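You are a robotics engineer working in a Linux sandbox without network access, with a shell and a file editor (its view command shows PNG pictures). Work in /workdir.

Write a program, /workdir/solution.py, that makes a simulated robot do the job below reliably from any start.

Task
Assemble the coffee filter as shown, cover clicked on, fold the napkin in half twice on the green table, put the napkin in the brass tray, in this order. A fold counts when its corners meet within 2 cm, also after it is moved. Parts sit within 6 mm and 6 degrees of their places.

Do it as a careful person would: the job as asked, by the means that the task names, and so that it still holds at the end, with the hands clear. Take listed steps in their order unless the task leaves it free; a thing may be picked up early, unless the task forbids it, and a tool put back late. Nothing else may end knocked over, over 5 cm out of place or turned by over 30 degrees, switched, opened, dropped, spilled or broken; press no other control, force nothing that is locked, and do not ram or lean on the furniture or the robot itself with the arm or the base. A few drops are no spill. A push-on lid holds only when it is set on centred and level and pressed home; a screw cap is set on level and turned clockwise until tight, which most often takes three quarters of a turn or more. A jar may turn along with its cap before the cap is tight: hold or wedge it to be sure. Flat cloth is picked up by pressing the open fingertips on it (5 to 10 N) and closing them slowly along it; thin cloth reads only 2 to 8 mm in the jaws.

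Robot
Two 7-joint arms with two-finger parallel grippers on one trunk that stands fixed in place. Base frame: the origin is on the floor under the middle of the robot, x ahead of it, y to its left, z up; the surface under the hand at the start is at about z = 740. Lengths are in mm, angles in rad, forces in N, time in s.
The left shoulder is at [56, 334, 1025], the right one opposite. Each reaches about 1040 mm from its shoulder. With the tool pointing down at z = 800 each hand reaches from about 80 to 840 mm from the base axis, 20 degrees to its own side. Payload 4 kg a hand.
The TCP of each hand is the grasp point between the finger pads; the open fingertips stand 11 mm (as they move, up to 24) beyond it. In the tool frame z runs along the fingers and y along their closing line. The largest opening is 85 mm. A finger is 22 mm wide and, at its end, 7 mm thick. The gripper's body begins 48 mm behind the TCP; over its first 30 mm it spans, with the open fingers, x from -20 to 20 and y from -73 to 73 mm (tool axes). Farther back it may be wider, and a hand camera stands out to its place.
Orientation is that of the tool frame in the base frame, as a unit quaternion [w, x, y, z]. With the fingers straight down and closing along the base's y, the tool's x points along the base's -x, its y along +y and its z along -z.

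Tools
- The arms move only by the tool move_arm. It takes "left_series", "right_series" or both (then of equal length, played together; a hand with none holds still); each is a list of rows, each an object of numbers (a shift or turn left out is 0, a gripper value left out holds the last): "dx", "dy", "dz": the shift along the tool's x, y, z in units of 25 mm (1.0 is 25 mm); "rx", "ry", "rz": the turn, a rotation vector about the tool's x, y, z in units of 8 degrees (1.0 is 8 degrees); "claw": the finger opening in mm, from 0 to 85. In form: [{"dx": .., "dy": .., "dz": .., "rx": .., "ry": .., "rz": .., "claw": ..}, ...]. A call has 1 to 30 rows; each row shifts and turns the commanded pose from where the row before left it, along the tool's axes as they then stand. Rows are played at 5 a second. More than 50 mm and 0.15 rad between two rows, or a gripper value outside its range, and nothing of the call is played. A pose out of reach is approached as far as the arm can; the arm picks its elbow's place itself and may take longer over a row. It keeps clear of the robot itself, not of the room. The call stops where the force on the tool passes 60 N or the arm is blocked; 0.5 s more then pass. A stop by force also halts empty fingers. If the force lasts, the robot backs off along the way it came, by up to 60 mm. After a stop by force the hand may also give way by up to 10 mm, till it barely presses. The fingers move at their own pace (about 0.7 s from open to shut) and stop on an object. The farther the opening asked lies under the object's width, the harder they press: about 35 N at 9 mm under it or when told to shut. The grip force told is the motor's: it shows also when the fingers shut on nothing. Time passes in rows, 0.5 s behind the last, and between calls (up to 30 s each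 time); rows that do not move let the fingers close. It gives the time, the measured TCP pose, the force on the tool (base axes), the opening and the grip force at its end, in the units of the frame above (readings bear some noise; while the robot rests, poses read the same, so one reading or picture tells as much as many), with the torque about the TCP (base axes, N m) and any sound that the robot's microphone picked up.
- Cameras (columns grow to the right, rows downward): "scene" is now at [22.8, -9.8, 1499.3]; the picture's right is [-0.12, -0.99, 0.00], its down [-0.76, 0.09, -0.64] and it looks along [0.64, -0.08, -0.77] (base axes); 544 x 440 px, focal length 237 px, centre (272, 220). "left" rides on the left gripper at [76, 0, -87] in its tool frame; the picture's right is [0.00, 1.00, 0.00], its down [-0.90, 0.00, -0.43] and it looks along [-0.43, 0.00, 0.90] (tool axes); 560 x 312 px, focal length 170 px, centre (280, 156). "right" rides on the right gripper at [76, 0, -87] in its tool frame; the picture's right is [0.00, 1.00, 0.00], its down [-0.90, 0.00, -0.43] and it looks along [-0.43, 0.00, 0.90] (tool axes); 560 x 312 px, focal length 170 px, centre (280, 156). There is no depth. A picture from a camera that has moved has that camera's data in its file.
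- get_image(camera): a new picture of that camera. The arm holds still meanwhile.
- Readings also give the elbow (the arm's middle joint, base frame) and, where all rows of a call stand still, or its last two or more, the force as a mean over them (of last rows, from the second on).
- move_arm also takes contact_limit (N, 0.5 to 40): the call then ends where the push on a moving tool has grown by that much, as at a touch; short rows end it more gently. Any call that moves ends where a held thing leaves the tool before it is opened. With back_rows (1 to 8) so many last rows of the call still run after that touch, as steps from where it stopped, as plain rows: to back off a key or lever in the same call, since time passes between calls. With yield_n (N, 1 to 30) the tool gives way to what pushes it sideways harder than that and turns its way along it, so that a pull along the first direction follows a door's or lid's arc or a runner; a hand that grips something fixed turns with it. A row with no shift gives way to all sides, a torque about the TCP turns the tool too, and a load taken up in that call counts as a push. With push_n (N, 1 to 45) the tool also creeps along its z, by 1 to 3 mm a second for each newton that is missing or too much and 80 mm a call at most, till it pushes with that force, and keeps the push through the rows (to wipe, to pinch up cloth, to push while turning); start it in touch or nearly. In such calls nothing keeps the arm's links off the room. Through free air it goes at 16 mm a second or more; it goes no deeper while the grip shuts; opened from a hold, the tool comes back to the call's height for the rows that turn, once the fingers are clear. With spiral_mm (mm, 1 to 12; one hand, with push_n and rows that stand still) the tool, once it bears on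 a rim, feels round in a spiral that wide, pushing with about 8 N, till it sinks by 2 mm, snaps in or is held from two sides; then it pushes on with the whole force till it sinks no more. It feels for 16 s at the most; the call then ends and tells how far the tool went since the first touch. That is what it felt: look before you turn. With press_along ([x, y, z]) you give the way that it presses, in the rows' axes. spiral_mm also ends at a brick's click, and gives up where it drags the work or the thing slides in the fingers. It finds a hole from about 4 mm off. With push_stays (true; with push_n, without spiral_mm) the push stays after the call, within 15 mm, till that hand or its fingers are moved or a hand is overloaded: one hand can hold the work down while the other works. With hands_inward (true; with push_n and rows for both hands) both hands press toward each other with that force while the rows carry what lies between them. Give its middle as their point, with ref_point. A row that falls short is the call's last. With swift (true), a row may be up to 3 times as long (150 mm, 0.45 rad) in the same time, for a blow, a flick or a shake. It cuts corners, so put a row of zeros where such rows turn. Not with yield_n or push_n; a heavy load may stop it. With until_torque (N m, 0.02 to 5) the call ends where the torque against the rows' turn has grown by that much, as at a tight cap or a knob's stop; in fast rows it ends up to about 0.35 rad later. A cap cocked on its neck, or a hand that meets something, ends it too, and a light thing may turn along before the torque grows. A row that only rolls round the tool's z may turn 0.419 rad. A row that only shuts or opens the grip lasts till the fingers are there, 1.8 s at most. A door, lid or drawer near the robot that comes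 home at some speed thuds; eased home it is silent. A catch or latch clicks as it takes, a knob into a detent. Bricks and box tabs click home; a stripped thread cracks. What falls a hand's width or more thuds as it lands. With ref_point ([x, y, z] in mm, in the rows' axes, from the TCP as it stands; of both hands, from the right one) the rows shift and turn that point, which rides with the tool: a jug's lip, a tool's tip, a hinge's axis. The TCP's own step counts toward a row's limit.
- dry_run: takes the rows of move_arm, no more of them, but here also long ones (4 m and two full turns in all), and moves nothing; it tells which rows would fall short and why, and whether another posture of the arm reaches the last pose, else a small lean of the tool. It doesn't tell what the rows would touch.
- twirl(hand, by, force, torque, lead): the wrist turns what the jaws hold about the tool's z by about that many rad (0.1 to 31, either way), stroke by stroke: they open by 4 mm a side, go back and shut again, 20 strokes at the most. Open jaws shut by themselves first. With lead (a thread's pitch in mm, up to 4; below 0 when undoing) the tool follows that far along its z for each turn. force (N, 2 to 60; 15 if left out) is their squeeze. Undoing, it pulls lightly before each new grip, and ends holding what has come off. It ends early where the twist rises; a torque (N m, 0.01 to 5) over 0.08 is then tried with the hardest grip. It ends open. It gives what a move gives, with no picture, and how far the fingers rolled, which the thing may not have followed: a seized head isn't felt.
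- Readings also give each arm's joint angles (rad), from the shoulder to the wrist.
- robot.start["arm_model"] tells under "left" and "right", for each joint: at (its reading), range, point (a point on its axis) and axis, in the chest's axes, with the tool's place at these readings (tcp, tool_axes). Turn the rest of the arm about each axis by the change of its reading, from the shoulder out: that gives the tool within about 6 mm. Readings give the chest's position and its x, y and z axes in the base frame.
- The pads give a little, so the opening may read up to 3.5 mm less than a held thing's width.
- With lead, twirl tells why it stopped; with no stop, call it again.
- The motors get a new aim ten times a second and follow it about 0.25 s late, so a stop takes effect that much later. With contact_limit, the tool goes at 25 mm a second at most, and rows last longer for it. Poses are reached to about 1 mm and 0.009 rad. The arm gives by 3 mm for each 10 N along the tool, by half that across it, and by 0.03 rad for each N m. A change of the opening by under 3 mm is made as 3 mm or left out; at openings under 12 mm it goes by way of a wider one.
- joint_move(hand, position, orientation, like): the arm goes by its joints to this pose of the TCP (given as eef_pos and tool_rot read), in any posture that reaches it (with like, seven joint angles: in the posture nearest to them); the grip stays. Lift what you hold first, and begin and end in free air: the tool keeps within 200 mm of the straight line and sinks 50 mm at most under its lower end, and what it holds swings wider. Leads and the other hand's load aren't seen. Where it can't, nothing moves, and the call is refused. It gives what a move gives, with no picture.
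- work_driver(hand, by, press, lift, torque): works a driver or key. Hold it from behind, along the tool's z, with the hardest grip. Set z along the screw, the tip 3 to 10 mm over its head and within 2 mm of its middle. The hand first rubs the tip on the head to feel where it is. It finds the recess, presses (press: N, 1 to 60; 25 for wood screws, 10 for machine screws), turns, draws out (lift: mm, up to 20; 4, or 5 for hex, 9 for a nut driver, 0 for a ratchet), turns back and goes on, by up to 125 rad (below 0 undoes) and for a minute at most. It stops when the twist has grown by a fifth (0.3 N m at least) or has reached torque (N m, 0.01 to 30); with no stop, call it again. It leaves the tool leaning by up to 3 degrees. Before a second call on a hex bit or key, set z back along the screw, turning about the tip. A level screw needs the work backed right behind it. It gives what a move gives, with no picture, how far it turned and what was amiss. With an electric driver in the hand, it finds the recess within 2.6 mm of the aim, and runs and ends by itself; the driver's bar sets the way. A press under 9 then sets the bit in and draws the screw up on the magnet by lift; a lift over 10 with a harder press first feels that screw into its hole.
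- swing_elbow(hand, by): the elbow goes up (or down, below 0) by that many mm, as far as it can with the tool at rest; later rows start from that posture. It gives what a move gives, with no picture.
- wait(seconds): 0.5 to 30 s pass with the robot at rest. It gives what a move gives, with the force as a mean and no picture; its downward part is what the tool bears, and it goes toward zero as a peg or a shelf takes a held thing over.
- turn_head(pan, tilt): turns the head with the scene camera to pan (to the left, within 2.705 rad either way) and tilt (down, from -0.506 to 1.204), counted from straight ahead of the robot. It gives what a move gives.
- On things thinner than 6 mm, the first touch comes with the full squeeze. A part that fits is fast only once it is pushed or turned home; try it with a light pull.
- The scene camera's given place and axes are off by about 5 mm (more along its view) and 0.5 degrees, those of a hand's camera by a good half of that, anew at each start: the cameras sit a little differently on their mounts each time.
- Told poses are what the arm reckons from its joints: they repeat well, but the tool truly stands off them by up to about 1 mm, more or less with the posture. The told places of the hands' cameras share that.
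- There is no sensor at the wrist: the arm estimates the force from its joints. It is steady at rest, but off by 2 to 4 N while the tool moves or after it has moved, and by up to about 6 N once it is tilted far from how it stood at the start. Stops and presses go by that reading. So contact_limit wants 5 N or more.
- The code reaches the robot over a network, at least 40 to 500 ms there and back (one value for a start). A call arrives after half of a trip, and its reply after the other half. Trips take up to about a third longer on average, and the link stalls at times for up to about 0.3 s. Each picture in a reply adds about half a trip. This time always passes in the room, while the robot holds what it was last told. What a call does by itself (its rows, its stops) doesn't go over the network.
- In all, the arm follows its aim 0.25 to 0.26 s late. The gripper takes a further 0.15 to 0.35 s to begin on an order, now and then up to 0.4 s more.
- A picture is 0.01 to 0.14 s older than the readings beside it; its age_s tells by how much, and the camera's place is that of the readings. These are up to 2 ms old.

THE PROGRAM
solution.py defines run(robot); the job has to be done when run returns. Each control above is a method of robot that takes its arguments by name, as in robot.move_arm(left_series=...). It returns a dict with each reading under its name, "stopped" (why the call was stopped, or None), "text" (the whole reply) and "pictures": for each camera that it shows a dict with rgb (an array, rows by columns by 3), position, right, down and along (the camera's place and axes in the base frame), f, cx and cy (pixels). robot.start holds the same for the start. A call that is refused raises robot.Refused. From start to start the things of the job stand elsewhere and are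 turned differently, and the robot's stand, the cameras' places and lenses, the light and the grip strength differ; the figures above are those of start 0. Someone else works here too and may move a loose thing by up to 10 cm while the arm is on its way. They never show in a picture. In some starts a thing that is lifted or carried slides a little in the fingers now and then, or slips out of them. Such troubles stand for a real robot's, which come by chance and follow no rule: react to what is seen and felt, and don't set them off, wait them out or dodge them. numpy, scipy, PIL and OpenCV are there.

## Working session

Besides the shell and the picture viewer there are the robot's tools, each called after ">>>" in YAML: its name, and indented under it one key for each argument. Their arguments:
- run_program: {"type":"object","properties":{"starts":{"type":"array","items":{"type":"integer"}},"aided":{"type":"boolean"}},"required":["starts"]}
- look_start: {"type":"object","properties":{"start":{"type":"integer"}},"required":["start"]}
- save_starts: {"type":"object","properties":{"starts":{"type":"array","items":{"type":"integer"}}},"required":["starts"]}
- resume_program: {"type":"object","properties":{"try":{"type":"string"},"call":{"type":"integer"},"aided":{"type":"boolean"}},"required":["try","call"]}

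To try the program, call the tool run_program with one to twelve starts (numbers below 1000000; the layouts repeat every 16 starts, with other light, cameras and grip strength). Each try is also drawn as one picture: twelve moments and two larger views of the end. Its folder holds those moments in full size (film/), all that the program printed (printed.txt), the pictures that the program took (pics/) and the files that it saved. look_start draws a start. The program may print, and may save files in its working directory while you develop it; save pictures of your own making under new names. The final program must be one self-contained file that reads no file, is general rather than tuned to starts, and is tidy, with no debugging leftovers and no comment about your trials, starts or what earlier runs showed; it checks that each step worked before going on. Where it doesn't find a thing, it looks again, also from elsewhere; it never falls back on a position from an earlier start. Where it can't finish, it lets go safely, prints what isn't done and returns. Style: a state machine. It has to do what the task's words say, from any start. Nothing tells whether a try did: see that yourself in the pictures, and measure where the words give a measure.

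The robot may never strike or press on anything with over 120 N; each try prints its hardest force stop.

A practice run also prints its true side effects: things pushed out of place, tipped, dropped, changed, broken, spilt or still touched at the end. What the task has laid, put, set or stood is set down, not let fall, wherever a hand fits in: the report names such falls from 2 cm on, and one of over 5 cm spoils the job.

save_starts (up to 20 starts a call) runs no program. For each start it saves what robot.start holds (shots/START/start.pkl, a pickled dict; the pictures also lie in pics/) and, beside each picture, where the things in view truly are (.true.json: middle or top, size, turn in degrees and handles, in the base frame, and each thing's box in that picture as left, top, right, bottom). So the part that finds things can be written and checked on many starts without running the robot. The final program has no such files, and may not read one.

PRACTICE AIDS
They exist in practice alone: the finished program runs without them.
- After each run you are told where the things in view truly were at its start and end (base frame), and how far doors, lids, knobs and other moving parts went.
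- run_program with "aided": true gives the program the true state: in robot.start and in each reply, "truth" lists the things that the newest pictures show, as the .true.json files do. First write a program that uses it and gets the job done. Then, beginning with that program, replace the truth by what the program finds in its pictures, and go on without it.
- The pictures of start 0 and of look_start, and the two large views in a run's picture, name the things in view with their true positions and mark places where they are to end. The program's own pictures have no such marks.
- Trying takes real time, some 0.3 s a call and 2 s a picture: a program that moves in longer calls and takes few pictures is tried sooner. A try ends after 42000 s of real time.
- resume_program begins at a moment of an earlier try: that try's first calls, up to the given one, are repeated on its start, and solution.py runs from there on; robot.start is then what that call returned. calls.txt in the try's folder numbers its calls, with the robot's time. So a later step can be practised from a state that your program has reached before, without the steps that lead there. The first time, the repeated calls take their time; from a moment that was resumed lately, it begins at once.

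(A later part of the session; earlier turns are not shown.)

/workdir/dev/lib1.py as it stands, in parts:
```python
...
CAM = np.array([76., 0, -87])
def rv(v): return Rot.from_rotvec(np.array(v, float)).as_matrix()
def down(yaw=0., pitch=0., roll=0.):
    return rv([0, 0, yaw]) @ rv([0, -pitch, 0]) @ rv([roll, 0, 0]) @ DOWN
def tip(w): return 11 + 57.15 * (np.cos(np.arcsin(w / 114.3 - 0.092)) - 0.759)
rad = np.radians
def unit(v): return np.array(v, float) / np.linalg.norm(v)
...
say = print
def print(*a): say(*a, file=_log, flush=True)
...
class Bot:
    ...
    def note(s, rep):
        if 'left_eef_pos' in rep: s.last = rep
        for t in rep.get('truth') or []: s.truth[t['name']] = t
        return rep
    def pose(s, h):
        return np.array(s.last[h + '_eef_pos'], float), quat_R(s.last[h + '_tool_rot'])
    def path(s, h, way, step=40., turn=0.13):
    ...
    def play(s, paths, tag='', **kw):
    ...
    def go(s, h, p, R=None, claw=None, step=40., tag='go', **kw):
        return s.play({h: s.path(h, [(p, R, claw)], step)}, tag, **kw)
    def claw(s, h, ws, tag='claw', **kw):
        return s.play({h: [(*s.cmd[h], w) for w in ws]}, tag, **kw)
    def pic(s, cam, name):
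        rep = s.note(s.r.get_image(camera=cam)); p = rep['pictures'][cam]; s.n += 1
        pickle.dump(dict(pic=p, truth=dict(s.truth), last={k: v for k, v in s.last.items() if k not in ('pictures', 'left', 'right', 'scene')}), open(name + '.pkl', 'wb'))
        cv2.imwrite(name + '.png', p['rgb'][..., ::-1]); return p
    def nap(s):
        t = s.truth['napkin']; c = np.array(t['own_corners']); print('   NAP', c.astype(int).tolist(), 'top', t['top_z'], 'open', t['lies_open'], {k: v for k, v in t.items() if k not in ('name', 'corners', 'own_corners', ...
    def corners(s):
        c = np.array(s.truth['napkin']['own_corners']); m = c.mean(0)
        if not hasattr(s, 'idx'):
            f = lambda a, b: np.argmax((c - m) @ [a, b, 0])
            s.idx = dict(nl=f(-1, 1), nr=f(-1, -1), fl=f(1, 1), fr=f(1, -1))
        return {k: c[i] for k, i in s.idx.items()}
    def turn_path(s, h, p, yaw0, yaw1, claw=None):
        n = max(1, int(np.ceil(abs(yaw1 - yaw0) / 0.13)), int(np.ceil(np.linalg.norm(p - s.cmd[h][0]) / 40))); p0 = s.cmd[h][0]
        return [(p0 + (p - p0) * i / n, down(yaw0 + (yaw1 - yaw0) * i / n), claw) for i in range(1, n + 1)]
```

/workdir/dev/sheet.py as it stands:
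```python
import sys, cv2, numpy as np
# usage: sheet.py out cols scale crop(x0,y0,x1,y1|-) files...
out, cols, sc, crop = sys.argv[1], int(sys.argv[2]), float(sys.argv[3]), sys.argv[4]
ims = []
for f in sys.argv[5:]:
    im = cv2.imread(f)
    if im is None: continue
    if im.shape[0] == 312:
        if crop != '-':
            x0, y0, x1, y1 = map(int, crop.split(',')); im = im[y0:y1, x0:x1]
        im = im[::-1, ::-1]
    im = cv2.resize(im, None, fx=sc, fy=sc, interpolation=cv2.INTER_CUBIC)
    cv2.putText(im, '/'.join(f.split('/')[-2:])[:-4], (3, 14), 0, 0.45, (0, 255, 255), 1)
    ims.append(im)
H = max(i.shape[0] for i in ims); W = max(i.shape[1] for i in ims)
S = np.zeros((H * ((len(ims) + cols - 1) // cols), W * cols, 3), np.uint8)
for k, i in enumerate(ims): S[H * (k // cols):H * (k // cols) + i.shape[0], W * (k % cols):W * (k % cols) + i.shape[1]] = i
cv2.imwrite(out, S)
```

>>> run_program:
  starts: [11]
  aided: true

```text
start 11: the program ran to its end; ended at 81 s after 47 calls; force stops 0; side effects: none; picture: runs/005_start11/film.png
truly, at the start (base frame, mm): drip saucer middle [534.0, 221.0, 746.0], turned -116.0 degrees; filter pot middle [665.0, 299.0, 770.0], turned 151.0 degrees; coffee chamber middle [536.0, 412.0, 773.0], turned -111.0 degrees; plunger middle [376.0, 403.0, 756.0], turned 156.0 degrees; filter cover middle [481.0, 330.0, 752.0], turned 94.0 degrees; napkin middle [532.0, -63.0, 740.0], its own corners [[359.0, 118.0, 741.0], [355.0, -225.0, 741.0], [696.0, -237.0, 741.0], [701.0, 107.0, 741.0]], 100% lying open; green table top [662.0, -50.0, 740.0], turned -90.0 degrees; tray top [555.0, -387.0, 744.0], turned -105.0 degrees; leaflet middle [835.0, 66.0, 873.0], turned -86.0 degrees; brass tray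 middle [555.0, -387.0, 751.0], turned -105.0 degrees; coffee beaker middle [830.0, -300.0, 775.0], turned 90.0 degrees
truly, at the end (base frame, mm): drip saucer middle [534.0, 221.0, 746.0], turned -116.0 degrees; filter pot middle [665.0, 299.0, 770.0], turned 151.0 degrees; coffee chamber middle [536.0, 412.0, 773.0], turned -111.0 degrees; plunger middle [376.0, 403.0, 756.0], turned 156.0 degrees; filter cover middle [481.0, 330.0, 752.0], turned 94.0 degrees; napkin middle [561.0, -383.0, 754.0], its own corners [[612.0, -380.0, 745.0], [652.0, -321.0, 745.0], [652.0, -345.0, 745.0], [598.0, -379.0, 744.0]], 23% lying open; green table top [662.0, -50.0, 740.0], turned -90.0 degrees; tray top [555.0, -387.0, 744.0], turned -105.0 degrees; brass tray middle [555.0, -387.0, 751.0], turned -105.0 degrees; cooling bowl middle [820.0, -420.0, 759.0], turned 90.0 degrees; coffee beaker middle [830.0, -300.0, 775.0], turned 90.0 degrees
fold1 nl-fl [ 27 -11   0] nr-fr [ 4  1 14] fr-fl [ -26 -340    0] max 340
fold2 nl-fl [ 30 -12   0] nr-fr [11  9 -9] fr-fl [-2  8  9] max 38
tray nl-fl [14 -1  1] nr-fr [ 0 24  0] fr-fl [54 34  1] max 79
```

```bash
cd /workdir; R=$(ls -d runs/* | tail -1); cut -c1-150 $R/log.txt; python3 dev/sheet.py pics/v.png 6 0.85 90,20,470,290 $R/a[0135-9].png $R/b[01345].png $R/c[0145].png
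```

```text
   NAP [[359, 118, 741], [355, -225, 741], [696, -237, 741], [701, 107, 741]] top 742.0 open 1.0 {}
#2 8.6 to left at [369.8 101.6 930.7] err [-0.7 -0.   0.7] 0.3deg F [3.9, -1.4, 0.3] w 40.0 g 0.0
#2 8.6 to right at [ 367.9 -209.6  930.4] err [ 0.4 -0.2  0.4] 0.2deg F [0.8, -0.3, 0.4] w 40.0 g 0.1
#3 10.5 down left at [369.3 101.8 766.7] err [-1.2  0.2  0.9] 0.3deg F [1.5, -1.4, 0.5] w 40.0 g 0.0
#3 10.5 down right at [ 367.4 -209.8  766.4] err [-0.1 -0.4  0.6] 0.3deg F [0.6, -0.7, 0.4] w 40.0 g 0.1
#4 20.1 pinch left at [371.7  99.8 765.3] err [ 1.2 -1.8 -0.5] 0.3deg F [2.5, -2.9, 7.5] w 3.7 g 2.9
#4 20.1 pinch right at [ 369.  -208.3  765.7] err [ 1.5  1.1 -0.1] 0.2deg F [-0.3, 1.9, 6.6] w 1.9 g 19.8
   NAP [[372, 116, 741], [368, -221, 742], [676, -240, 741], [686, 104, 741]] top 753.0 open 0.97 {}
#7 22.1 drag left at [355.  102.4 772.8] err [-0.5  0.3 -2.5] 0.2deg F [4.1, -3.3, -1.5] w 1.9 g 19.5
#7 22.1 drag right at [ 353.  -208.9  773.9] err [ 0.5  0.  -1.8] 0.1deg F [0.9, -0.3, 0.7] w 1.9 g 19.7
   NAP [[355, 115, 756], [352, -221, 751], [657, -250, 741], [676, 93, 741]] top 763.0 open 0.99 {}
#9 24.7 up left at [529.   87.4 877.8] err [ 0.2 -0.3 -2.7] 0.3deg F [0.6, -1.9, -0.4] w 1.9 g 19.7
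#9 24.7 up right at [ 517.3 -223.7  879.4] err [ 0.4 -0.4 -1.3] 0.3deg F [-0.7, -1.4, -0.6] w 1.9 g 19.7
   NAP [[529, 100, 861], [516, -235, 856], [657, -250, 741], [676, 93, 741]] top 868.0 open 0.59 {}
#12 27.2 over left at [645.   77.6 776.6] err [-0.5 -0.4 -3.4] 0.2deg F [1.3, -4.0, 2.1] w 1.9 g 20.1
#12 27.2 over right at [ 628.  -232.9  777.8] err [ 0.4  0.1 -2.2] 0.1deg F [-1.6, 0.0, 1.1] w 1.9 g 20.0
   NAP [[645, 90, 760], [627, -245, 755], [654, -250, 741], [677, 91, 741]] top 767.0 open 0.49 {}
#15 29.4 open left at [644.9  77.7 769.1] err [-0.6 -0.3 -2.9] 0.1deg F [1.8, -3.2, 0.7] w 30.1 g 0.0
#15 29.4 open right at [ 627.4 -232.7  770.1] err [-0.2  0.3 -1.9] 0.2deg F [0.0, -0.2, 1.8] w 30.1 g 0.1
   NAP [[638, 82, 755], [623, -234, 770], [653, -249, 741], [679, 90, 741]] top 770.0 open 0.49 {}
#17 31.7 up left at [644.6  77.2 896.8] err [-0.9 -0.8 -3.2] 0.1deg F [1.3, -2.8, -1.2] w 30.1 g 0.2
#17 31.7 up right at [ 627.5 -232.8  898.1] err [-0.1  0.2 -1.9] 0.2deg F [-0.9, -2.1, 1.1] w 30.1 g 0.0
   NAP [[706, 80, 741], [657, -248, 755], [653, -249, 741], [679, 91, 741]] top 759.0 open 0.52 {}
#20 35.3 to left at [449.8 450.1 997.8] err [-0.2  0.1 -2.2] 0.1deg F [2.2, -3.6, -0.4] w 30.1 g 0.1
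#20 35.3 to right at [ 574.4 -228.5  898.4] err [ 0.1  0.4 -1.6] 0.3deg F [0.5, -0.8, -0.8] w 44.0 g 0.1
#22 37.3 down right at [ 574.5 -228.9  763.9] err [ 0.2  0.  -1.4] 0.2deg F [-1.7, -0.8, 3.4] w 44.0 g 0.5
#23 45.8 pinch right at [ 576.  -226.8  766. ] err [1.7 2.1 0.7] 0.4deg F [-0.2, 0.8, 7.7] w 6.5 g 6.7
   NAP [[705, 67, 741], [652, -262, 762], [644, -262, 741], [677, 78, 741]] top 762.0 open 0.49 {}
#25 47.8 drag right at [ 571.4 -258.9  795.7] err [-0.6 -0.  -3.3] 0.2deg F [-0.8, -0.3, -0.3] w 4.3 g 19.6
   NAP [[703, 27, 741], [649, -293, 788], [638, -284, 754], [676, 38, 741]] top 791.0 open 0.49 {}
#27 50.4 up right at [584.9 -98.  879.7] err [-0.   0.1 -3.6] 0.3deg F [-0.4, -2.0, -0.8] w 4.3 g 19.6
   NAP [[703, 25, 741], [648, -150, 848], [640, -139, 841], [676, 36, 741]] top 876.0 open 0.29 {}
#29 52.7 over right at [593.   10.5 781.3] err [-0.6  0.3 -3.7] 0.3deg F [0.1, -1.8, 1.2] w 4.3 g 19.8
   NAP [[705, 25, 741], [668, -32, 756], [658, -23, 744], [676, 36, 741]] top 784.0 open 0.25 {}
#31 54.7 open right at [593.   10.4 773.6] err [-0.6  0.2 -3.4] 0.2deg F [-1.0, -1.8, 0.2] w 29.4 g 0.0
#32 56.7 up right at [593.2  10.8 896. ] err [-0.4  0.6 -4. ] 0.1deg F [0.3, -1.3, -0.8] w 29.4 g 0.2
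   NAP [[705, 22, 741], [684, 51, 741], [673, 42, 750], [675, 34, 741]] top 773.0 open 0.28 {}
#34 58.4 go right at [ 582.8 -104.4  846.2] err [-1.4  0.1 -3.8] 0.3deg F [-0.1, -0.3, -0.5] w 56.4 g 0.1
#36 60.0 down right at [ 584.3 -103.6  761.8] err [ 0.1  0.9 -1.3] 0.4deg F [-1.8, -2.0, 6.0] w 57.4 g 0.7
#37 66.3 pinch right at [ 585.9 -104.3  766.7] err [1.7 0.2 3.6] 0.6deg F [-0.4, -2.9, 8.0] w 3.7 g 19.5
   NAP [[711, -3, 741], [692, 28, 741], [681, 15, 746], [680, 13, 741]] top 777.0 open 0.24 {}
#39 69.6 lift right at [589.6 -24.8 962.5] err [-0.7 -0.1 -2.2] 0.4deg F [0.2, -2.1, -0.8] w 2.8 g 20.4
   NAP [[645, -83, 778], [668, -44, 785], [665, -30, 809], [633, -74, 777]] top 959.0 open 0.09 {}
#41 73.4 carry right at [ 573.4 -313.8  962.3] err [-1.   0.8 -2.7] 0.2deg F [0.6, -0.2, 0.0] w 2.8 g 19.9
   NAP [[614, -373, 774], [655, -335, 786], [651, -320, 810], [596, -368, 775]] top 959.0 open 0.1 {}
#43 77.7 lay right at [ 541.6 -436.   779.2] err [-0.5 -0.7 -2.8] 0.1deg F [0.3, -1.3, 2.4] w 2.8 g 19.4
   NAP [[612, -380, 745], [651, -322, 745], [652, -345, 745], [598, -379, 744]] top 785.0 open 0.23 {}
#45 79.3 claw right at [ 541.7 -435.6  779.5] err [-0.4 -0.3 -2.5] 0.1deg F [0.3, -1.1, 1.4] w 34.7 g 0.1
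#46 81.1 go right at [ 541.8 -435.5  899.4] err [-0.3 -0.2 -2.6] 0.1deg F [0.1, -0.8, -0.6] w 34.7 g 0.0
   NAP [[612, -380, 745], [652, -321, 745], [652, -345, 745], [598, -379, 744]] top 782.0 open 0.23 {}
```

View /workdir/pics/v.png

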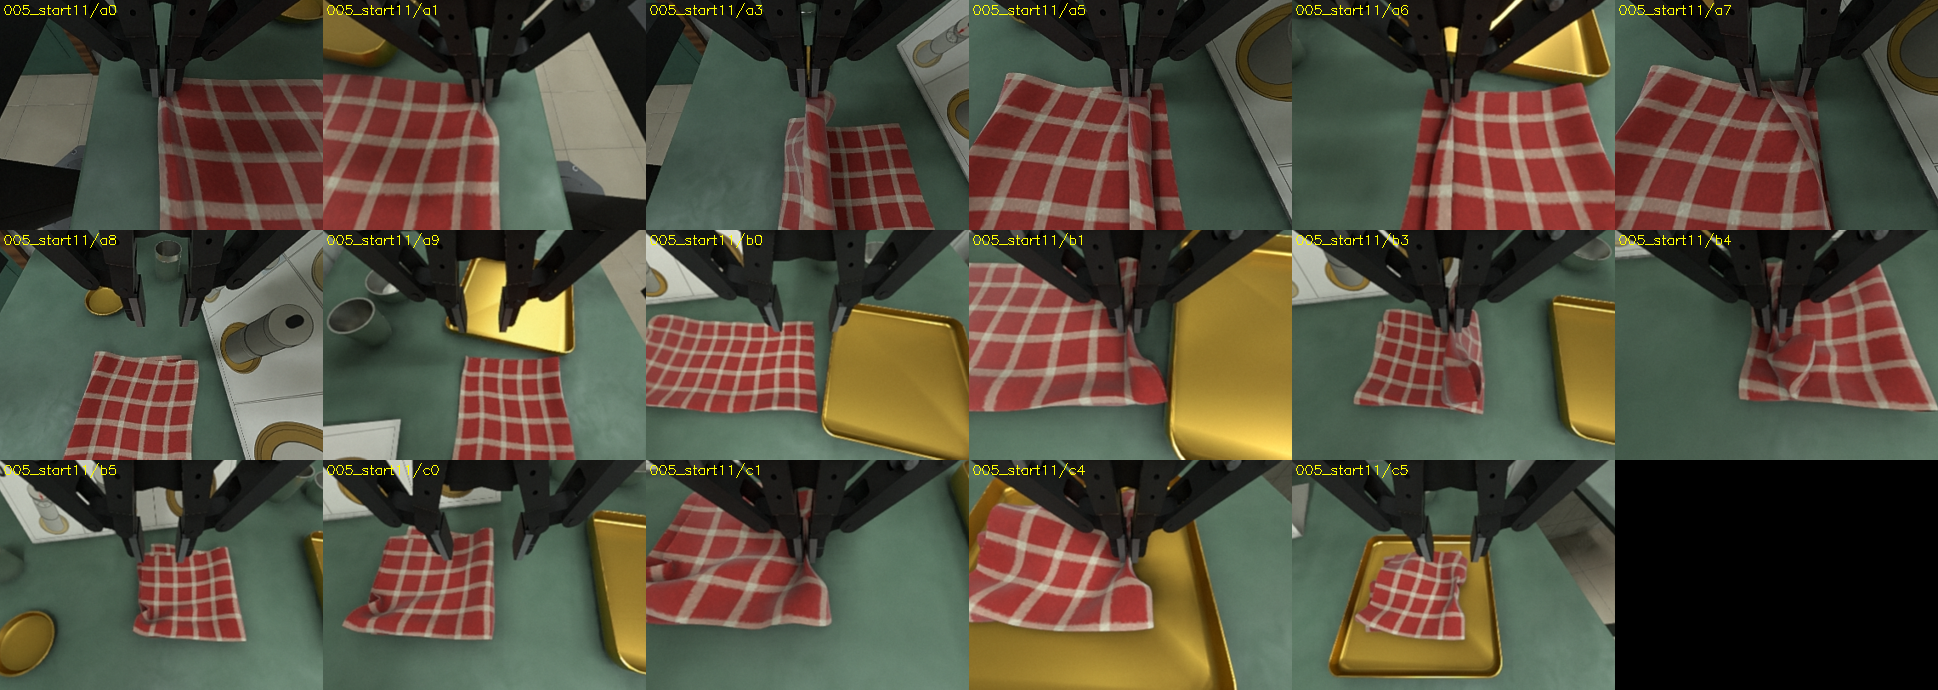

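```bash
cd /workdir
R=runs/005_start11; python3 dev/sheet.py pics/v.png 4 2.2 180,70,380,250 $R/a[03578].png $R/a[146].png
```

```text
(no output)
```

View /workdir/pics/v.png

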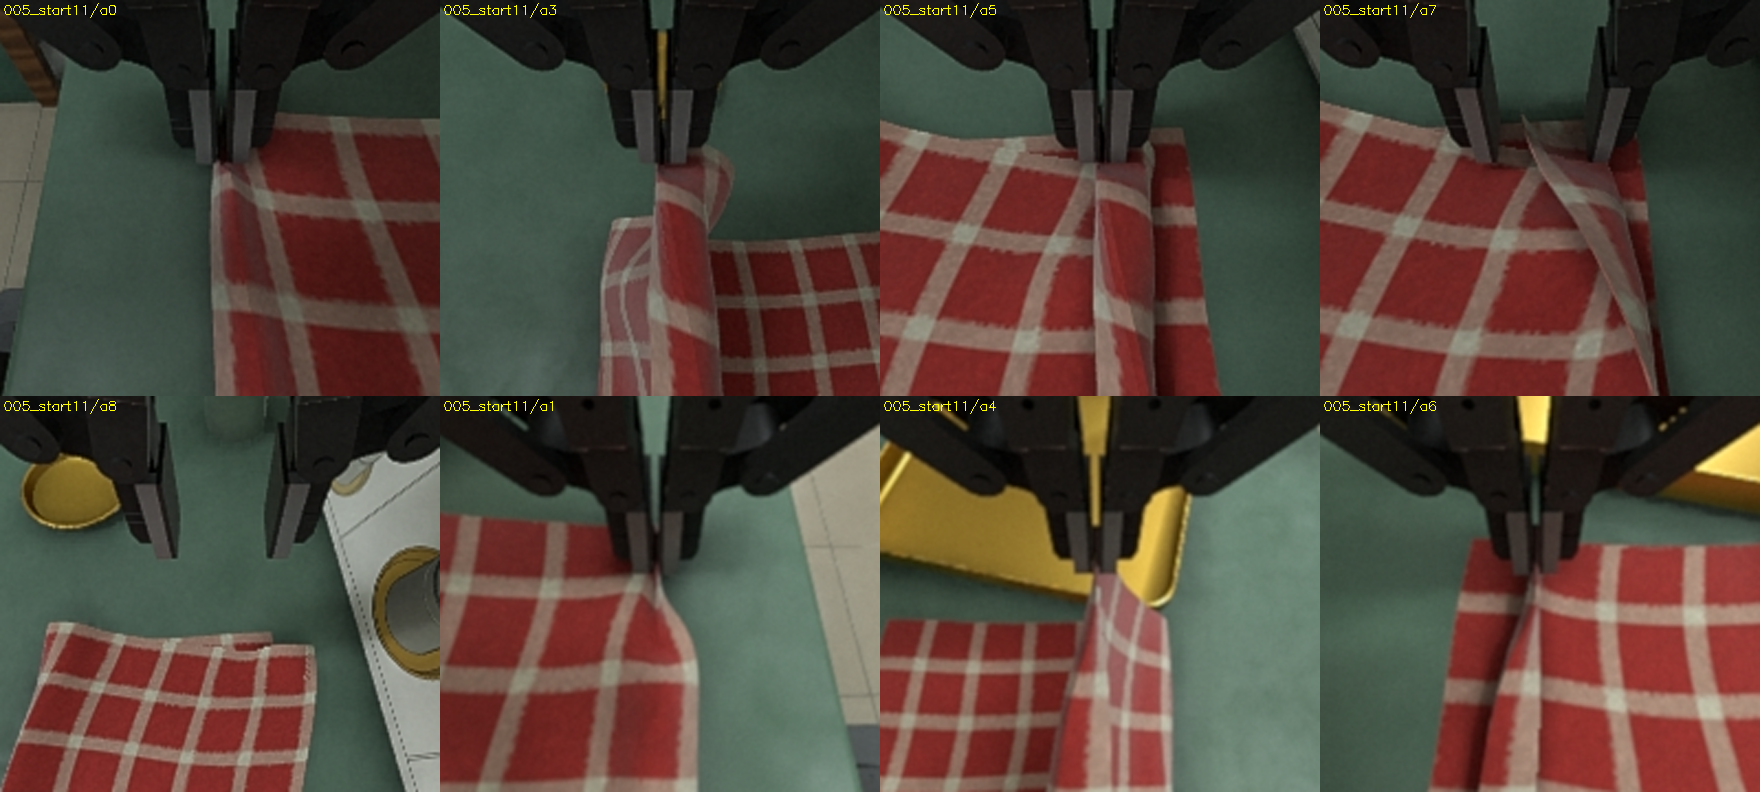

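```bash
cd /workdir; python3 - <<'E'
import json
d={}
for s in range(16):
    t=[t for t in json.load(open(f'shots/{s}/pics/000_scene.true.json'))['things'] if t['name']=='napkin'][0]
    d[s]=t['centre'][:2]
open('dev/which.py','w').write(f'''
NAPC = {d}
def which(b): return min(NAPC, key=lambda s: np.linalg.norm(np.array(NAPC[s]) - b.truth['napkin']['centre'][:2]))
Z = np.array([0, 0, 1.])
def at(p, z): return np.array([p[0], p[1], z], float)
def arc(p0, p1, height, n=16):
    return [p0 + (p1 - p0) * (1 - np.cos(t)) / 2 + Z * height * np.sin(t) ** 1.3 for t in np.linspace(0, np.pi, n + 1)[1:].clip(0, np.pi - 1e-9)]
def gaps(b, tag):
    C = b.corners(); b.nap()
    say(tag, 'nl-fl', (C['nl'] - C['fl']).astype(int), 'nr-fr', (C['nr'] - C['fr']).astype(int), 'fr-fl', (C['fr'] - C['fl']).astype(int),
        'max', int(max(np.linalg.norm(p - q) for p in C.values() for q in C.values())))
''')
E
cat > dev/e5.py <<'E'
H = ('left', 'right')
VAR = {11: dict(d=(16, 22), still=0, tilt=0), 13: dict(d=(22, 16), still=1, tilt=0), 9: dict(d=(16, 22), still=0, tilt=30), 12: dict(d=(12, 28), still=1, tilt=30)}
def run(robot):
    b = Bot(robot); V = VAR[which(b)]; C = b.corners(); say(V)
    u = unit(C['fr'] + C['fl'] - C['nr'] - C['nl']); u[2] = 0; v = np.cross(Z, u); a = np.arctan2(u[1], u[0])
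    SIDE, W0 = 14, 36
    d = dict(zip(H, V['d'])); sg = dict(left=1, right=-1); N = dict(left='nl', right='nr'); F = dict(left='fl', right='fr')
    def rel(tag):
        b.note(b.last); C = b.corners(); o = []
        for h in H:
            p, R = b.pose(h); t = p + R[:, 2] * 24.5; e = C[N[h]] - t; f = C[F[h]] - t
            o.append(f"{h} w{b.last[h + '_grip_width']:4.1f} g{b.last[h + '_grip_force']:4.1f} tipz{t[2] - 740:4.0f} corner {e @ u:4.0f} {e @ v * sg[h]:3.0f} {e[2]:3.0f} far {f @ u:4.0f} {f @ v * sg[h]:3.0f}")
        say(f'{tag:6}', ' | '.join(o))
    g = {h: C[N[h]] + (d[h] - W0 / 2) * u - sg[h] * SIDE * v for h in H}
    z0 = 741 + tip(W0)
    b.play({h: b.turn_path(h, at(g[h], 900), 0, a - rad(dict(left=270, right=90)[h]), W0) for h in H}, 'to')
    b.play({h: b.path(h, [(at(g[h], z0 + 12),), (at(g[h], z0 + 5),), (at(g[h], z0 + 1.5),)]) for h in H}, 'down')
    ws = [W0] * 4 + list(np.arange(W0 - 4, -1, -4)) + [0]
    b.play({h: [(b.cmd[h][0] + u * V['still'] * (W0 - w) / 2, b.cmd[h][1], w) for w in ws] for h in H}, 'pinch', push_n=8)
    for h in H: b.cmd[h] = (at(b.cmd[h][0], b.pose(h)[0][2] - 4.5), b.cmd[h][1])
    b.pic('left', 'l0'); b.pic('right', 'r0'); rel('pinch')
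    drag = max(15, C['fr'][0] - (600 if V['tilt'] else 700))
    b.play({h: b.path(h, [(b.cmd[h][0] + Z * 14,), (b.cmd[h][0] + Z * 14 - u * drag + sg[h] * v * 1.5,)], 20) for h in H}, 'drag')
    for h in H: b.cmd[h] = (b.pose(h)[0], b.cmd[h][1])
    b.pic('left', 'l1'); b.pic('right', 'r1'); rel('drag'); C = b.corners()
    t = {h: C[F[h]] - d[h] * u - sg[h] * (SIDE - 1.5) * v for h in H}
    P = {}; R1 = {}
    for h in H:
        p, R = b.cmd[h]; pts = arc(p + R[:, 2] * 24.5, at(t[h], 752), 115, 14); P[h] = []
        for i, q in enumerate(pts):
            R1[h] = rv(v * rad(V['tilt']) * (i + 1) / len(pts)) @ R
            P[h].append((q - R1[h][:, 2] * 24.5, R1[h], None))
    b.play(P, 'over')
    b.pic('left', 'l2'); b.pic('right', 'r2'); rel('over')
    b.play({h: [(*b.cmd[h], 16)] for h in H}, 'open')
    b.pic('left', 'l3'); b.pic('right', 'r3'); rel('open')
    b.play({h: b.path(h, [(b.cmd[h][0] + Z * 25 + u * 15,), (b.cmd[h][0] + Z * 70 + u * 15,)], 15) for h in H}, 'up')
    b.pic('left', 'l4'); b.pic('right', 'r4'); C = b.corners()
    say('result', [[round(float(x)) for x in ((C[N[h]] - C[F[h]]) @ u, (C[N[h]] - C[F[h]]) @ v * sg[h], C[N[h]][2] - 741)] for h in H])
E
cat dev/lib1.py dev/which.py dev/e5.py > solution.py
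```

```text
(no output)
```

>>> run_program:
  starts: [11,13,9,12]
  aided: true

```text
start 11: the program ran to its end; ended at 26 s after 18 calls; force stops 0; side effects: none; picture: runs/006_start11/film.png
truly, at the start (base frame, mm): drip saucer middle [534.0, 221.0, 746.0], turned -116.0 degrees; filter pot middle [665.0, 299.0, 770.0], turned 151.0 degrees; coffee chamber middle [536.0, 412.0, 773.0], turned -111.0 degrees; plunger middle [376.0, 403.0, 756.0], turned 156.0 degrees; filter cover middle [481.0, 330.0, 752.0], turned 94.0 degrees; napkin middle [532.0, -63.0, 740.0], its own corners [[359.0, 118.0, 741.0], [355.0, -225.0, 741.0], [696.0, -237.0, 741.0], [701.0, 107.0, 741.0]], 100% lying open; green table top [662.0, -50.0, 740.0], turned -90.0 degrees; tray top [555.0, -387.0, 744.0], turned -105.0 degrees; leaflet middle [835.0, 66.0, 873.0], turned -86.0 degrees; brass tray middle [555.0, -387.0, 751.0], turned -105.0 degrees; coffee beaker middle [830.0, -300.0, 775.0], turned 90.0 degrees
truly, at the end (base frame, mm): drip saucer middle [534.0, 221.0, 746.0], turned -116.0 degrees; filter pot middle [665.0, 299.0, 770.0], turned 151.0 degrees; coffee chamber middle [536.0, 412.0, 773.0], turned -111.0 degrees; plunger middle [376.0, 403.0, 756.0], turned 156.0 degrees; filter cover middle [481.0, 330.0, 752.0], turned 94.0 degrees; napkin middle [519.0, -62.0, 740.0], its own corners [[349.0, 117.0, 741.0], [345.0, -224.0, 741.0], [684.0, -234.0, 741.0], [684.0, 110.0, 741.0]], 100% lying open; green table top [662.0, -50.0, 740.0], turned -90.0 degrees; tray top [555.0, -387.0, 744.0], turned -105.0 degrees; leaflet middle [835.0, 66.0, 873.0], turned -86.0 degrees; coffee beaker middle [830.0, -300.0, 775.0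], turned 90.0 degrees; brass tray middle [555.0, -387.0, 751.0], turned -105.0 degrees; cooling bowl middle [820.0, -420.0, 759.0], turned 90.0 degrees
{'d': (16, 22), 'still': 0, 'tilt': 0}
pinch  left w 0.0 g16.2 tipz   1 corner   -3  14  -1 far  327  18 | right w 0.0 g16.2 tipz   1 corner  -13  13  -0 far  324  12
drag   left w 0.0 g16.1 tipz  11 corner    7  11 -10 far  342  15 | right w 0.0 g16.0 tipz  11 corner    0  11 -10 far  340  10
over   left w 0.0 g16.1 tipz  13 corner -319  10 -12 far   16  14 | right w 0.0 g16.1 tipz  13 corner -317  14 -12 far   22  12
open   left w16.1 g 0.0 tipz  13 corner -319  10 -12 far   16  14 | right w16.1 g 0.0 tipz  13 corner -317  14 -12 far   22  12
result [[-335, -4, 0], [-339, 1, 0]]

start 13: the program ran to its end; ended at 20 s after 18 calls; force stops 0; side effects: none; picture: runs/006_start13/film.png
truly, at the start (base frame, mm): drip saucer middle [486.0, 215.0, 746.0], turned 154.0 degrees; filter pot middle [757.0, 227.0, 770.0], turned -60.0 degrees; coffee chamber middle [591.0, 443.0, 773.0], turned 85.0 degrees; plunger middle [632.0, 279.0, 756.0], turned -2.0 degrees; filter cover middle [461.0, 332.0, 752.0], turned 127.0 degrees; napkin middle [643.0, -51.0, 740.0], its own corners [[472.0, 131.0, 741.0], [464.0, -212.0, 741.0], [805.0, -227.0, 741.0], [814.0, 116.0, 741.0]], 100% lying open; green table top [713.0, -50.0, 740.0], turned -90.0 degrees; tray top [605.0, -447.0, 744.0], turned -120.0 degrees; brass tray middle [605.0, -447.0, 751.0], turned -120.0 degrees
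truly, at the end (base frame, mm): drip saucer middle [486.0, 215.0, 746.0], turned 154.0 degrees; filter pot middle [757.0, 227.0, 770.0], turned -60.0 degrees; coffee chamber middle [591.0, 443.0, 773.0], turned 85.0 degrees; plunger middle [632.0, 279.0, 756.0], turned -2.0 degrees; filter cover middle [461.0, 332.0, 752.0], turned 127.0 degrees; napkin middle [643.0, -51.0, 740.0], its own corners [[472.0, 131.0, 741.0], [468.0, -211.0, 741.0], [805.0, -227.0, 741.0], [814.0, 116.0, 741.0]], 100% lying open; green table top [713.0, -50.0, 740.0], turned -90.0 degrees; tray top [605.0, -447.0, 744.0], turned -120.0 degrees; coffee beaker middle [880.0, -300.0, 775.0], turned 90.0 degrees; cooling bowl middle [870.0, -420.0, 759.0], turned 90.0 degrees; leaflet middle [939.0, 157.0, 873.0], turned -87.0 degrees; brass tray middle [605.0, -447.0, 751.0], turned -120.0 degrees
{'d': (22, 16), 'still': 1, 'tilt': 0}
pinch  left w 0.0 g20.9 tipz  61 corner   24 -95 -60 far  366 -95 | right w 0.0 g 1.4 tipz   1 corner  -16  25   0 far  317  28
drag   left w 0.0 g21.3 tipz  76 corner  -10 -104 -75 far  332 -104 | right w 0.0 g 0.0 tipz  12 corner   30  13 -11 far  368  14
over   left w 0.0 g21.8 tipz 110 corner  254 -123 -109 far  597 -123 | right w 0.0 g 0.0 tipz  95 corner -246  82 -94 far   92  83
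open   left w16.1 g 0.0 tipz 110 corner  254 -123 -109 far  597 -123 | right w16.1 g 0.1 tipz  96 corner -246  82 -95 far   91  83
result [[-342, 0, 0], [-337, -1, 0]]

start 9: the program ran to its end; ended at 30 s after 18 calls; force stops 0; side effects: none; picture: runs/006_start9/film.png
truly, at the start (base frame, mm): drip saucer middle [650.0, 302.0, 746.0], turned 10.0 degrees; filter pot middle [634.0, 467.0, 770.0], turned 102.0 degrees; coffee chamber middle [385.0, 354.0, 773.0], turned 152.0 degrees; plunger middle [542.0, 271.0, 756.0], turned -29.0 degrees; filter cover middle [418.0, 506.0, 752.0], turned -131.0 degrees; napkin middle [555.0, 23.0, 740.0], its own corners [[371.0, 192.0, 741.0], [389.0, -150.0, 741.0], [730.0, -139.0, 741.0], [712.0, 203.0, 741.0]], 100% lying open; green table top [662.0, 50.0, 740.0], turned -90.0 degrees; tray top [460.0, -294.0, 744.0], turned -91.0 degrees; brass tray middle [460.0, -294.0, 751.0], turned -91.0 degrees; leaflet middle [832.0, 348.0, 873.0], turned -89.0 degrees
truly, at the end (base frame, mm): drip saucer middle [650.0, 302.0, 746.0], turned 10.0 degrees; filter pot middle [634.0, 467.0, 770.0], turned 102.0 degrees; coffee chamber middle [385.0, 354.0, 773.0], turned 152.0 degrees; plunger middle [542.0, 271.0, 756.0], turned -29.0 degrees; napkin middle [543.0, 23.0, 740.0], its own corners [[360.0, 190.0, 741.0], [379.0, -150.0, 741.0], [718.0, -138.0, 741.0], [697.0, 205.0, 741.0]], 100% lying open; green table top [662.0, 50.0, 740.0], turned -90.0 degrees; tray top [460.0, -294.0, 744.0], turned -91.0 degrees; coffee beaker middle [830.0, -200.0, 775.0], turned 90.0 degrees; leaflet middle [832.0, 348.0, 873.0], turned -89.0 degrees; brass tray middle [460.0, -294.0, 751.0],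 turned -91.0 degrees; cooling bowl middle [820.0, -320.0, 759.0], turned 90.0 degrees
{'d': (16, 22), 'still': 0, 'tilt': 30}
pinch  left w 0.7 g 1.6 tipz   1 corner   -4  13  -1 far  329  17 | right w 0.0 g23.3 tipz   1 corner  -12  13   0 far  324  13
drag   left w 0.0 g 0.0 tipz  11 corner   16  11 -10 far  353  15 | right w 0.0 g23.1 tipz  11 corner   11  13 -10 far  350  12
over   left w 0.0 g 0.0 tipz  75 corner -282  10 -74 far   55  14 | right w 0.0 g23.4 tipz  96 corner -256  13 -95 far   83  12
open   left w16.0 g 0.0 tipz  76 corner -282   9 -75 far   55  14 | right w16.0 g 0.0 tipz  96 corner -256  12 -95 far   83  11
result [[-337, -4, 0], [-339, 1, 0]]

start 12: the program ran to its end; ended at 22 s after 18 calls; force stops 0; side effects: none; picture: runs/006_start12/film.png
truly, at the start (base frame, mm): drip saucer middle [544.0, 401.0, 746.0], turned 121.0 degrees; filter pot middle [539.0, 513.0, 770.0], turned 11.0 degrees; coffee chamber middle [558.0, 288.0, 773.0], turned -69.0 degrees; plunger middle [417.0, 409.0, 756.0], turned 37.0 degrees; filter cover middle [317.0, 372.0, 752.0], turned -67.0 degrees; napkin middle [442.0, 27.0, 740.0], its own corners [[278.0, 216.0, 741.0], [257.0, -127.0, 741.0], [598.0, -154.0, 741.0], [619.0, 189.0, 741.0]], 100% lying open; green table top [562.0, 50.0, 740.0], turned -90.0 degrees; tray top [434.0, -329.0, 744.0], turned -89.0 degrees
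truly, at the end (base frame, mm): drip saucer middle [544.0, 401.0, 746.0], turned 121.0 degrees; filter pot middle [539.0, 513.0, 770.0], turned 11.0 degrees; coffee chamber middle [558.0, 288.0, 773.0], turned -69.0 degrees; filter cover middle [317.0, 372.0, 752.0], turned -67.0 degrees; napkin middle [435.0, 20.0, 740.0], its own corners [[275.0, 210.0, 741.0], [253.0, -122.0, 741.0], [585.0, -165.0, 741.0], [614.0, 178.0, 741.0]], 100% lying open; green table top [562.0, 50.0, 740.0], turned -90.0 degrees; tray top [434.0, -329.0, 744.0], turned -89.0 degrees; coffee beaker middle [730.0, -200.0, 775.0], turned 90.0 degrees; leaflet middle [759.0, 254.0, 873.0], turned -83.0 degrees; cooling bowl middle [720.0, -320.0, 759.0], turned 90.0 degrees; brass tray middle [434.0, -329.0, 751.0], turned -89.0 degrees
{'d': (12, 28), 'still': 1, 'tilt': 30}
pinch  left w 0.0 g25.3 tipz   1 corner   -3  15  -1 far  326   3 | right w 0.0 g 0.2 tipz   1 corner   -4  14  -1 far  303  28
drag   left w 0.0 g24.8 tipz  12 corner    1   6 -11 far  341   1 | right w 0.0 g 0.1 tipz  11 corner  -17   8 -10 far  317  25
over   left w 0.0 g25.3 tipz  15 corner -331  18 -14 far   10  13 | right w 0.0 g 0.1 tipz  13 corner -306  -3 -12 far   28  14
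open   left w16.0 g 0.2 tipz  12 corner -330  18 -11 far   11  13 | right w16.0 g 0.0 tipz  13 corner -306  -3 -12 far   28  14
result [[-340, 5, 0], [-334, -17, 0]]
```

```bash
cd /workdir; F=""; for s in 11 13 9 12; do R=runs/006_start$s; grep '|' $R/log.txt; F="$F $R/l[0234].png $R/r[0234].png"; done; python3 dev/sheet.py pics/v.png 8 1.35 190,90,370,250 $F
```

```text
    | stopped in row 2 (left hand): the held thing left the tool; the commanded pose is now the measured one
    | left hand out of reach, approached as far as the arm can: row 1 (row 1: joint 6, 7 at its end (1 is at the sho
    | left hand out of reach, approached as far as the arm can: row 4 (row 4: joint 6, 7 at its end (1 is at the sho
    | left hand out of reach, approached as far as the arm can: row 10 (row 10: joint 4 at its end (1 is at the shou
    | stopped in row 3 (left hand): the held thing left the tool; the commanded pose is now the measured one
    | left hand out of reach, approached as far as the arm can: row 11 (row 11: joint 6 at its end (1 is at the shou
    | right hand out of reach, approached as far as the arm can: row 11 (row 11: joint 6 at its end (1 is at the sho
    | left hand out of reach, approached as far as the arm can: row 1 (row 1: joint 6 at its end (1 is at the should
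    | right hand out of reach, approached as far as the arm can: row 1 (row 1: joint 6 at its end (1 is at the shoul
    | stopped in row 2 (right hand): the held thing left the tool; the commanded pose is now the measured one
    | left hand out of reach, approached as far as the arm can: row 1 (row 1: joint 6 at its end (1 is at the should
```

View /workdir/pics/v.png

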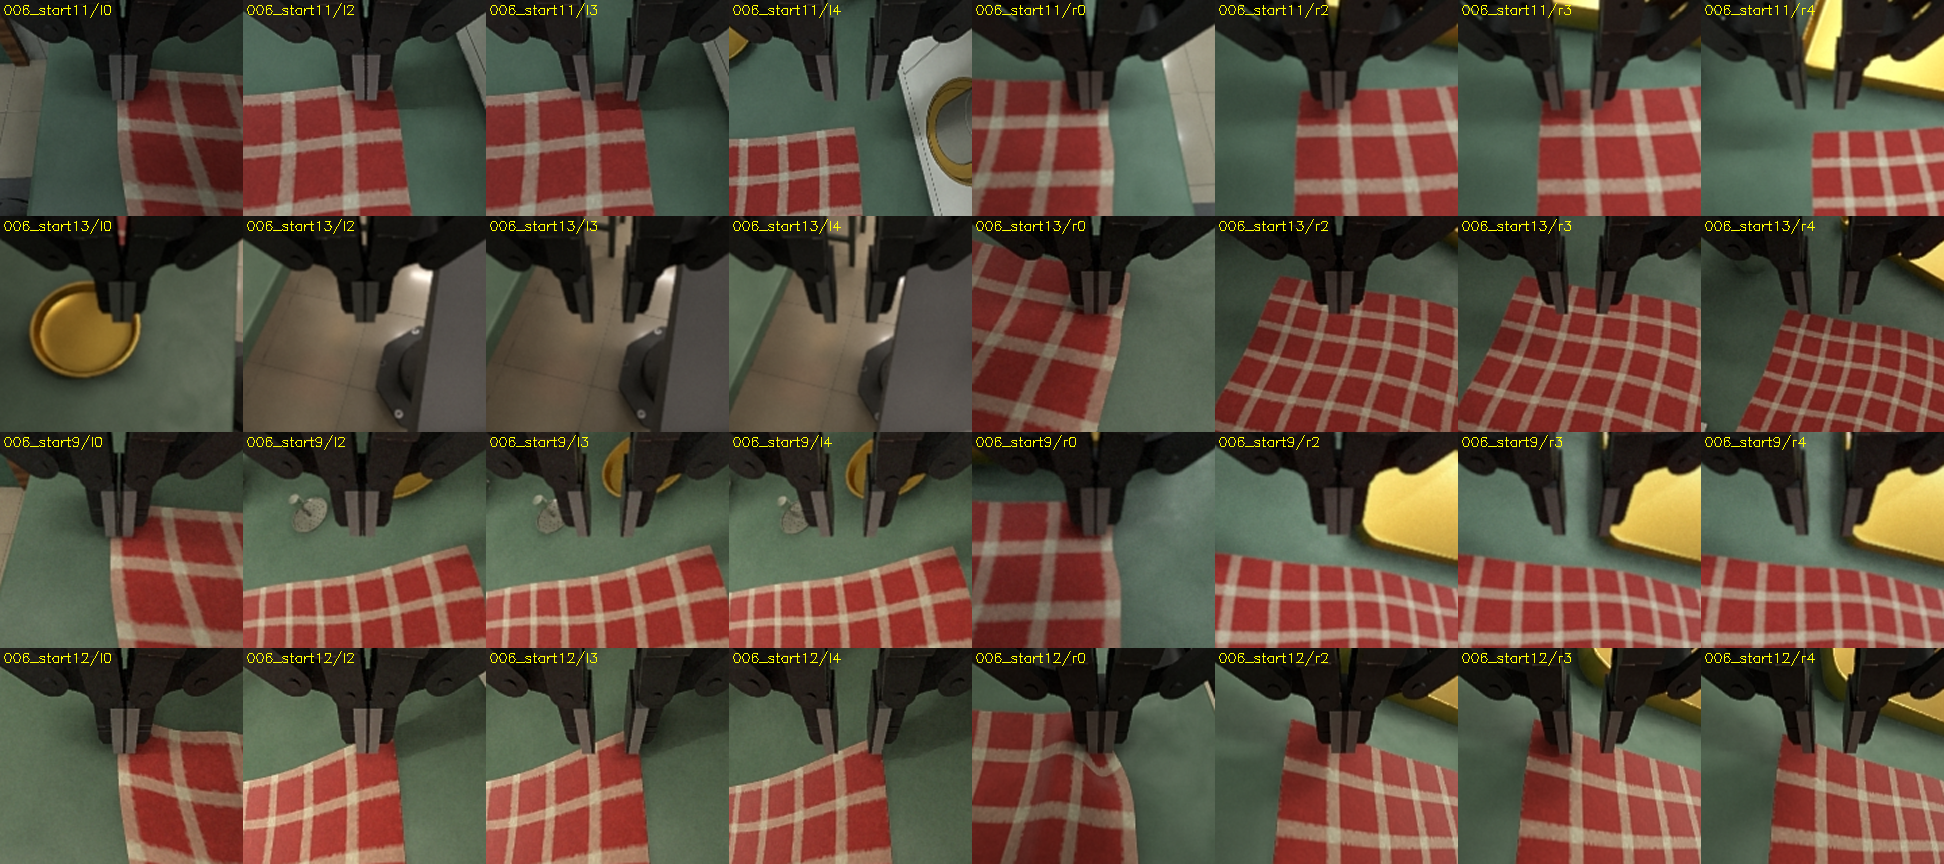

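```bash
cd /workdir
cat > dev/e6.py <<'E'
def run(robot):
    b = Bot(robot); C = b.corners(); h = 'right'
    u = unit(C['fl'] - C['nl']); u[2] = 0; v = np.cross(Z, u); a = np.arctan2(u[1], u[0])
    Ro = down(rad(-90), rad(38)); cam = at(C['nl'] + u * 5 + v * 215, 792)
    b.play({'left': b.turn_path('left', at(cam, 960), 0, rad(-90)), 'right': b.turn_path('right', at(C['nl'] - v * 60, 900), 0, a - rad(90))}, 'to')
    b.go('left', cam - Ro @ CAM, Ro)
    for k, (w0, d, push, side) in enumerate([(40, 32, 8, 14), (56, 44, 8, 14), (56, 32, 8, 14), (40, 32, 5, 14), (40, 32, 14, 14)]):
        C = b.corners(); g = C['nl'] + (d - w0 / 2) * u - side * v; z0 = 741 + tip(w0)
        b.play({h: b.path(h, [(at(g, 800), None, w0), (at(g, z0 + 12),), (at(g, z0 + 5),), (at(g, z0 + 1.5),)])}, 'down')
        def rel(tag):
            C = b.corners(); p, R = b.pose(h); e = C['nl'] - p - R[:, 2] * 24.5
            print('REL', k, tag, f"w{b.last[h + '_grip_width']:4.1f} g{b.last[h + '_grip_force']:4.1f} z{p[2]:6.1f} F{b.last[h + '_force'][2]} corner {e @ u:4.0f} {e @ v:3.0f} {e[2]:3.0f}")
        w = w0
        for j, w1 in enumerate([w0, w0 - 12, 20, 12, 0]):
            ws = [w0] * 4 if j == 0 else [0, 0] if w1 == 0 else list(np.arange(w - 4, w1 - 1, -4))
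            b.claw(h, ws, push_n=push); w = w1
            b.pic('left', f's{k}{j}'); rel(w1)
        b.cmd[h] = (at(b.cmd[h][0], b.pose(h)[0][2] - 4.5), b.cmd[h][1])
        b.go(h, b.cmd[h][0] + Z * 25, step=10); b.cmd[h] = (b.pose(h)[0], b.cmd[h][1])
        b.pic('left', f's{k}5'); rel('lift')
        b.play({h: [(at(b.cmd[h][0], 772), b.cmd[h][1], None), (at(b.cmd[h][0], 772), b.cmd[h][1], 30), (at(b.cmd[h][0], 772), b.cmd[h][1], 30), (at(b.cmd[h][0], 800), b.cmd[h][1], 30)]})
        b.pic('left', f's{k}6'); rel('free')
        p = b.corners()['nl'] + u * 90 - v * 25; s = 360 - b.corners()['nl'][0]
        b.play({h: b.path(h, [(at(p, 800), None, 30), (at(p, 770),), (at(p, 761),), (at(p + u * s, 761),), (at(p + u * s, 800),)], 25)}, 'back')
        b.pic('left', f's{k}7')
E
cat dev/lib1.py dev/which.py dev/e6.py > solution.py
```

```text
(no output)
```

>>> run_program:
  starts: [11]
  aided: true

```text
start 11: the program ran to its end; ended at 115 s after 87 calls; force stops 0; side effects: none; picture: runs/007_start11/film.png
truly, at the start (base frame, mm): drip saucer middle [534.0, 221.0, 746.0], turned -116.0 degrees; filter pot middle [665.0, 299.0, 770.0], turned 151.0 degrees; coffee chamber middle [536.0, 412.0, 773.0], turned -111.0 degrees; plunger middle [376.0, 403.0, 756.0], turned 156.0 degrees; filter cover middle [481.0, 330.0, 752.0], turned 94.0 degrees; napkin middle [532.0, -63.0, 740.0], its own corners [[359.0, 118.0, 741.0], [355.0, -225.0, 741.0], [696.0, -237.0, 741.0], [701.0, 107.0, 741.0]], 100% lying open; green table top [662.0, -50.0, 740.0], turned -90.0 degrees; tray top [555.0, -387.0, 744.0], turned -105.0 degrees; leaflet middle [835.0, 66.0, 873.0], turned -86.0 degrees; brass tray middle [555.0, -387.0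, 751.0], turned -105.0 degrees; coffee beaker middle [830.0, -300.0, 775.0], turned 90.0 degrees
truly, at the end (base frame, mm): drip saucer middle [534.0, 221.0, 746.0], turned -116.0 degrees; filter pot middle [665.0, 299.0, 770.0], turned 151.0 degrees; coffee chamber middle [536.0, 412.0, 773.0], turned -111.0 degrees; plunger middle [376.0, 403.0, 756.0], turned 156.0 degrees; filter cover middle [481.0, 330.0, 752.0], turned 94.0 degrees; napkin middle [491.0, -19.0, 741.0], its own corners [[347.0, 149.0, 756.0], [309.0, -176.0, 741.0], [651.0, -195.0, 741.0], [658.0, 148.0, 741.0]], 100% lying open; green table top [662.0, -50.0, 740.0], turned -90.0 degrees; leaflet middle [835.0, 66.0, 873.0], turned -86.0 degrees
```

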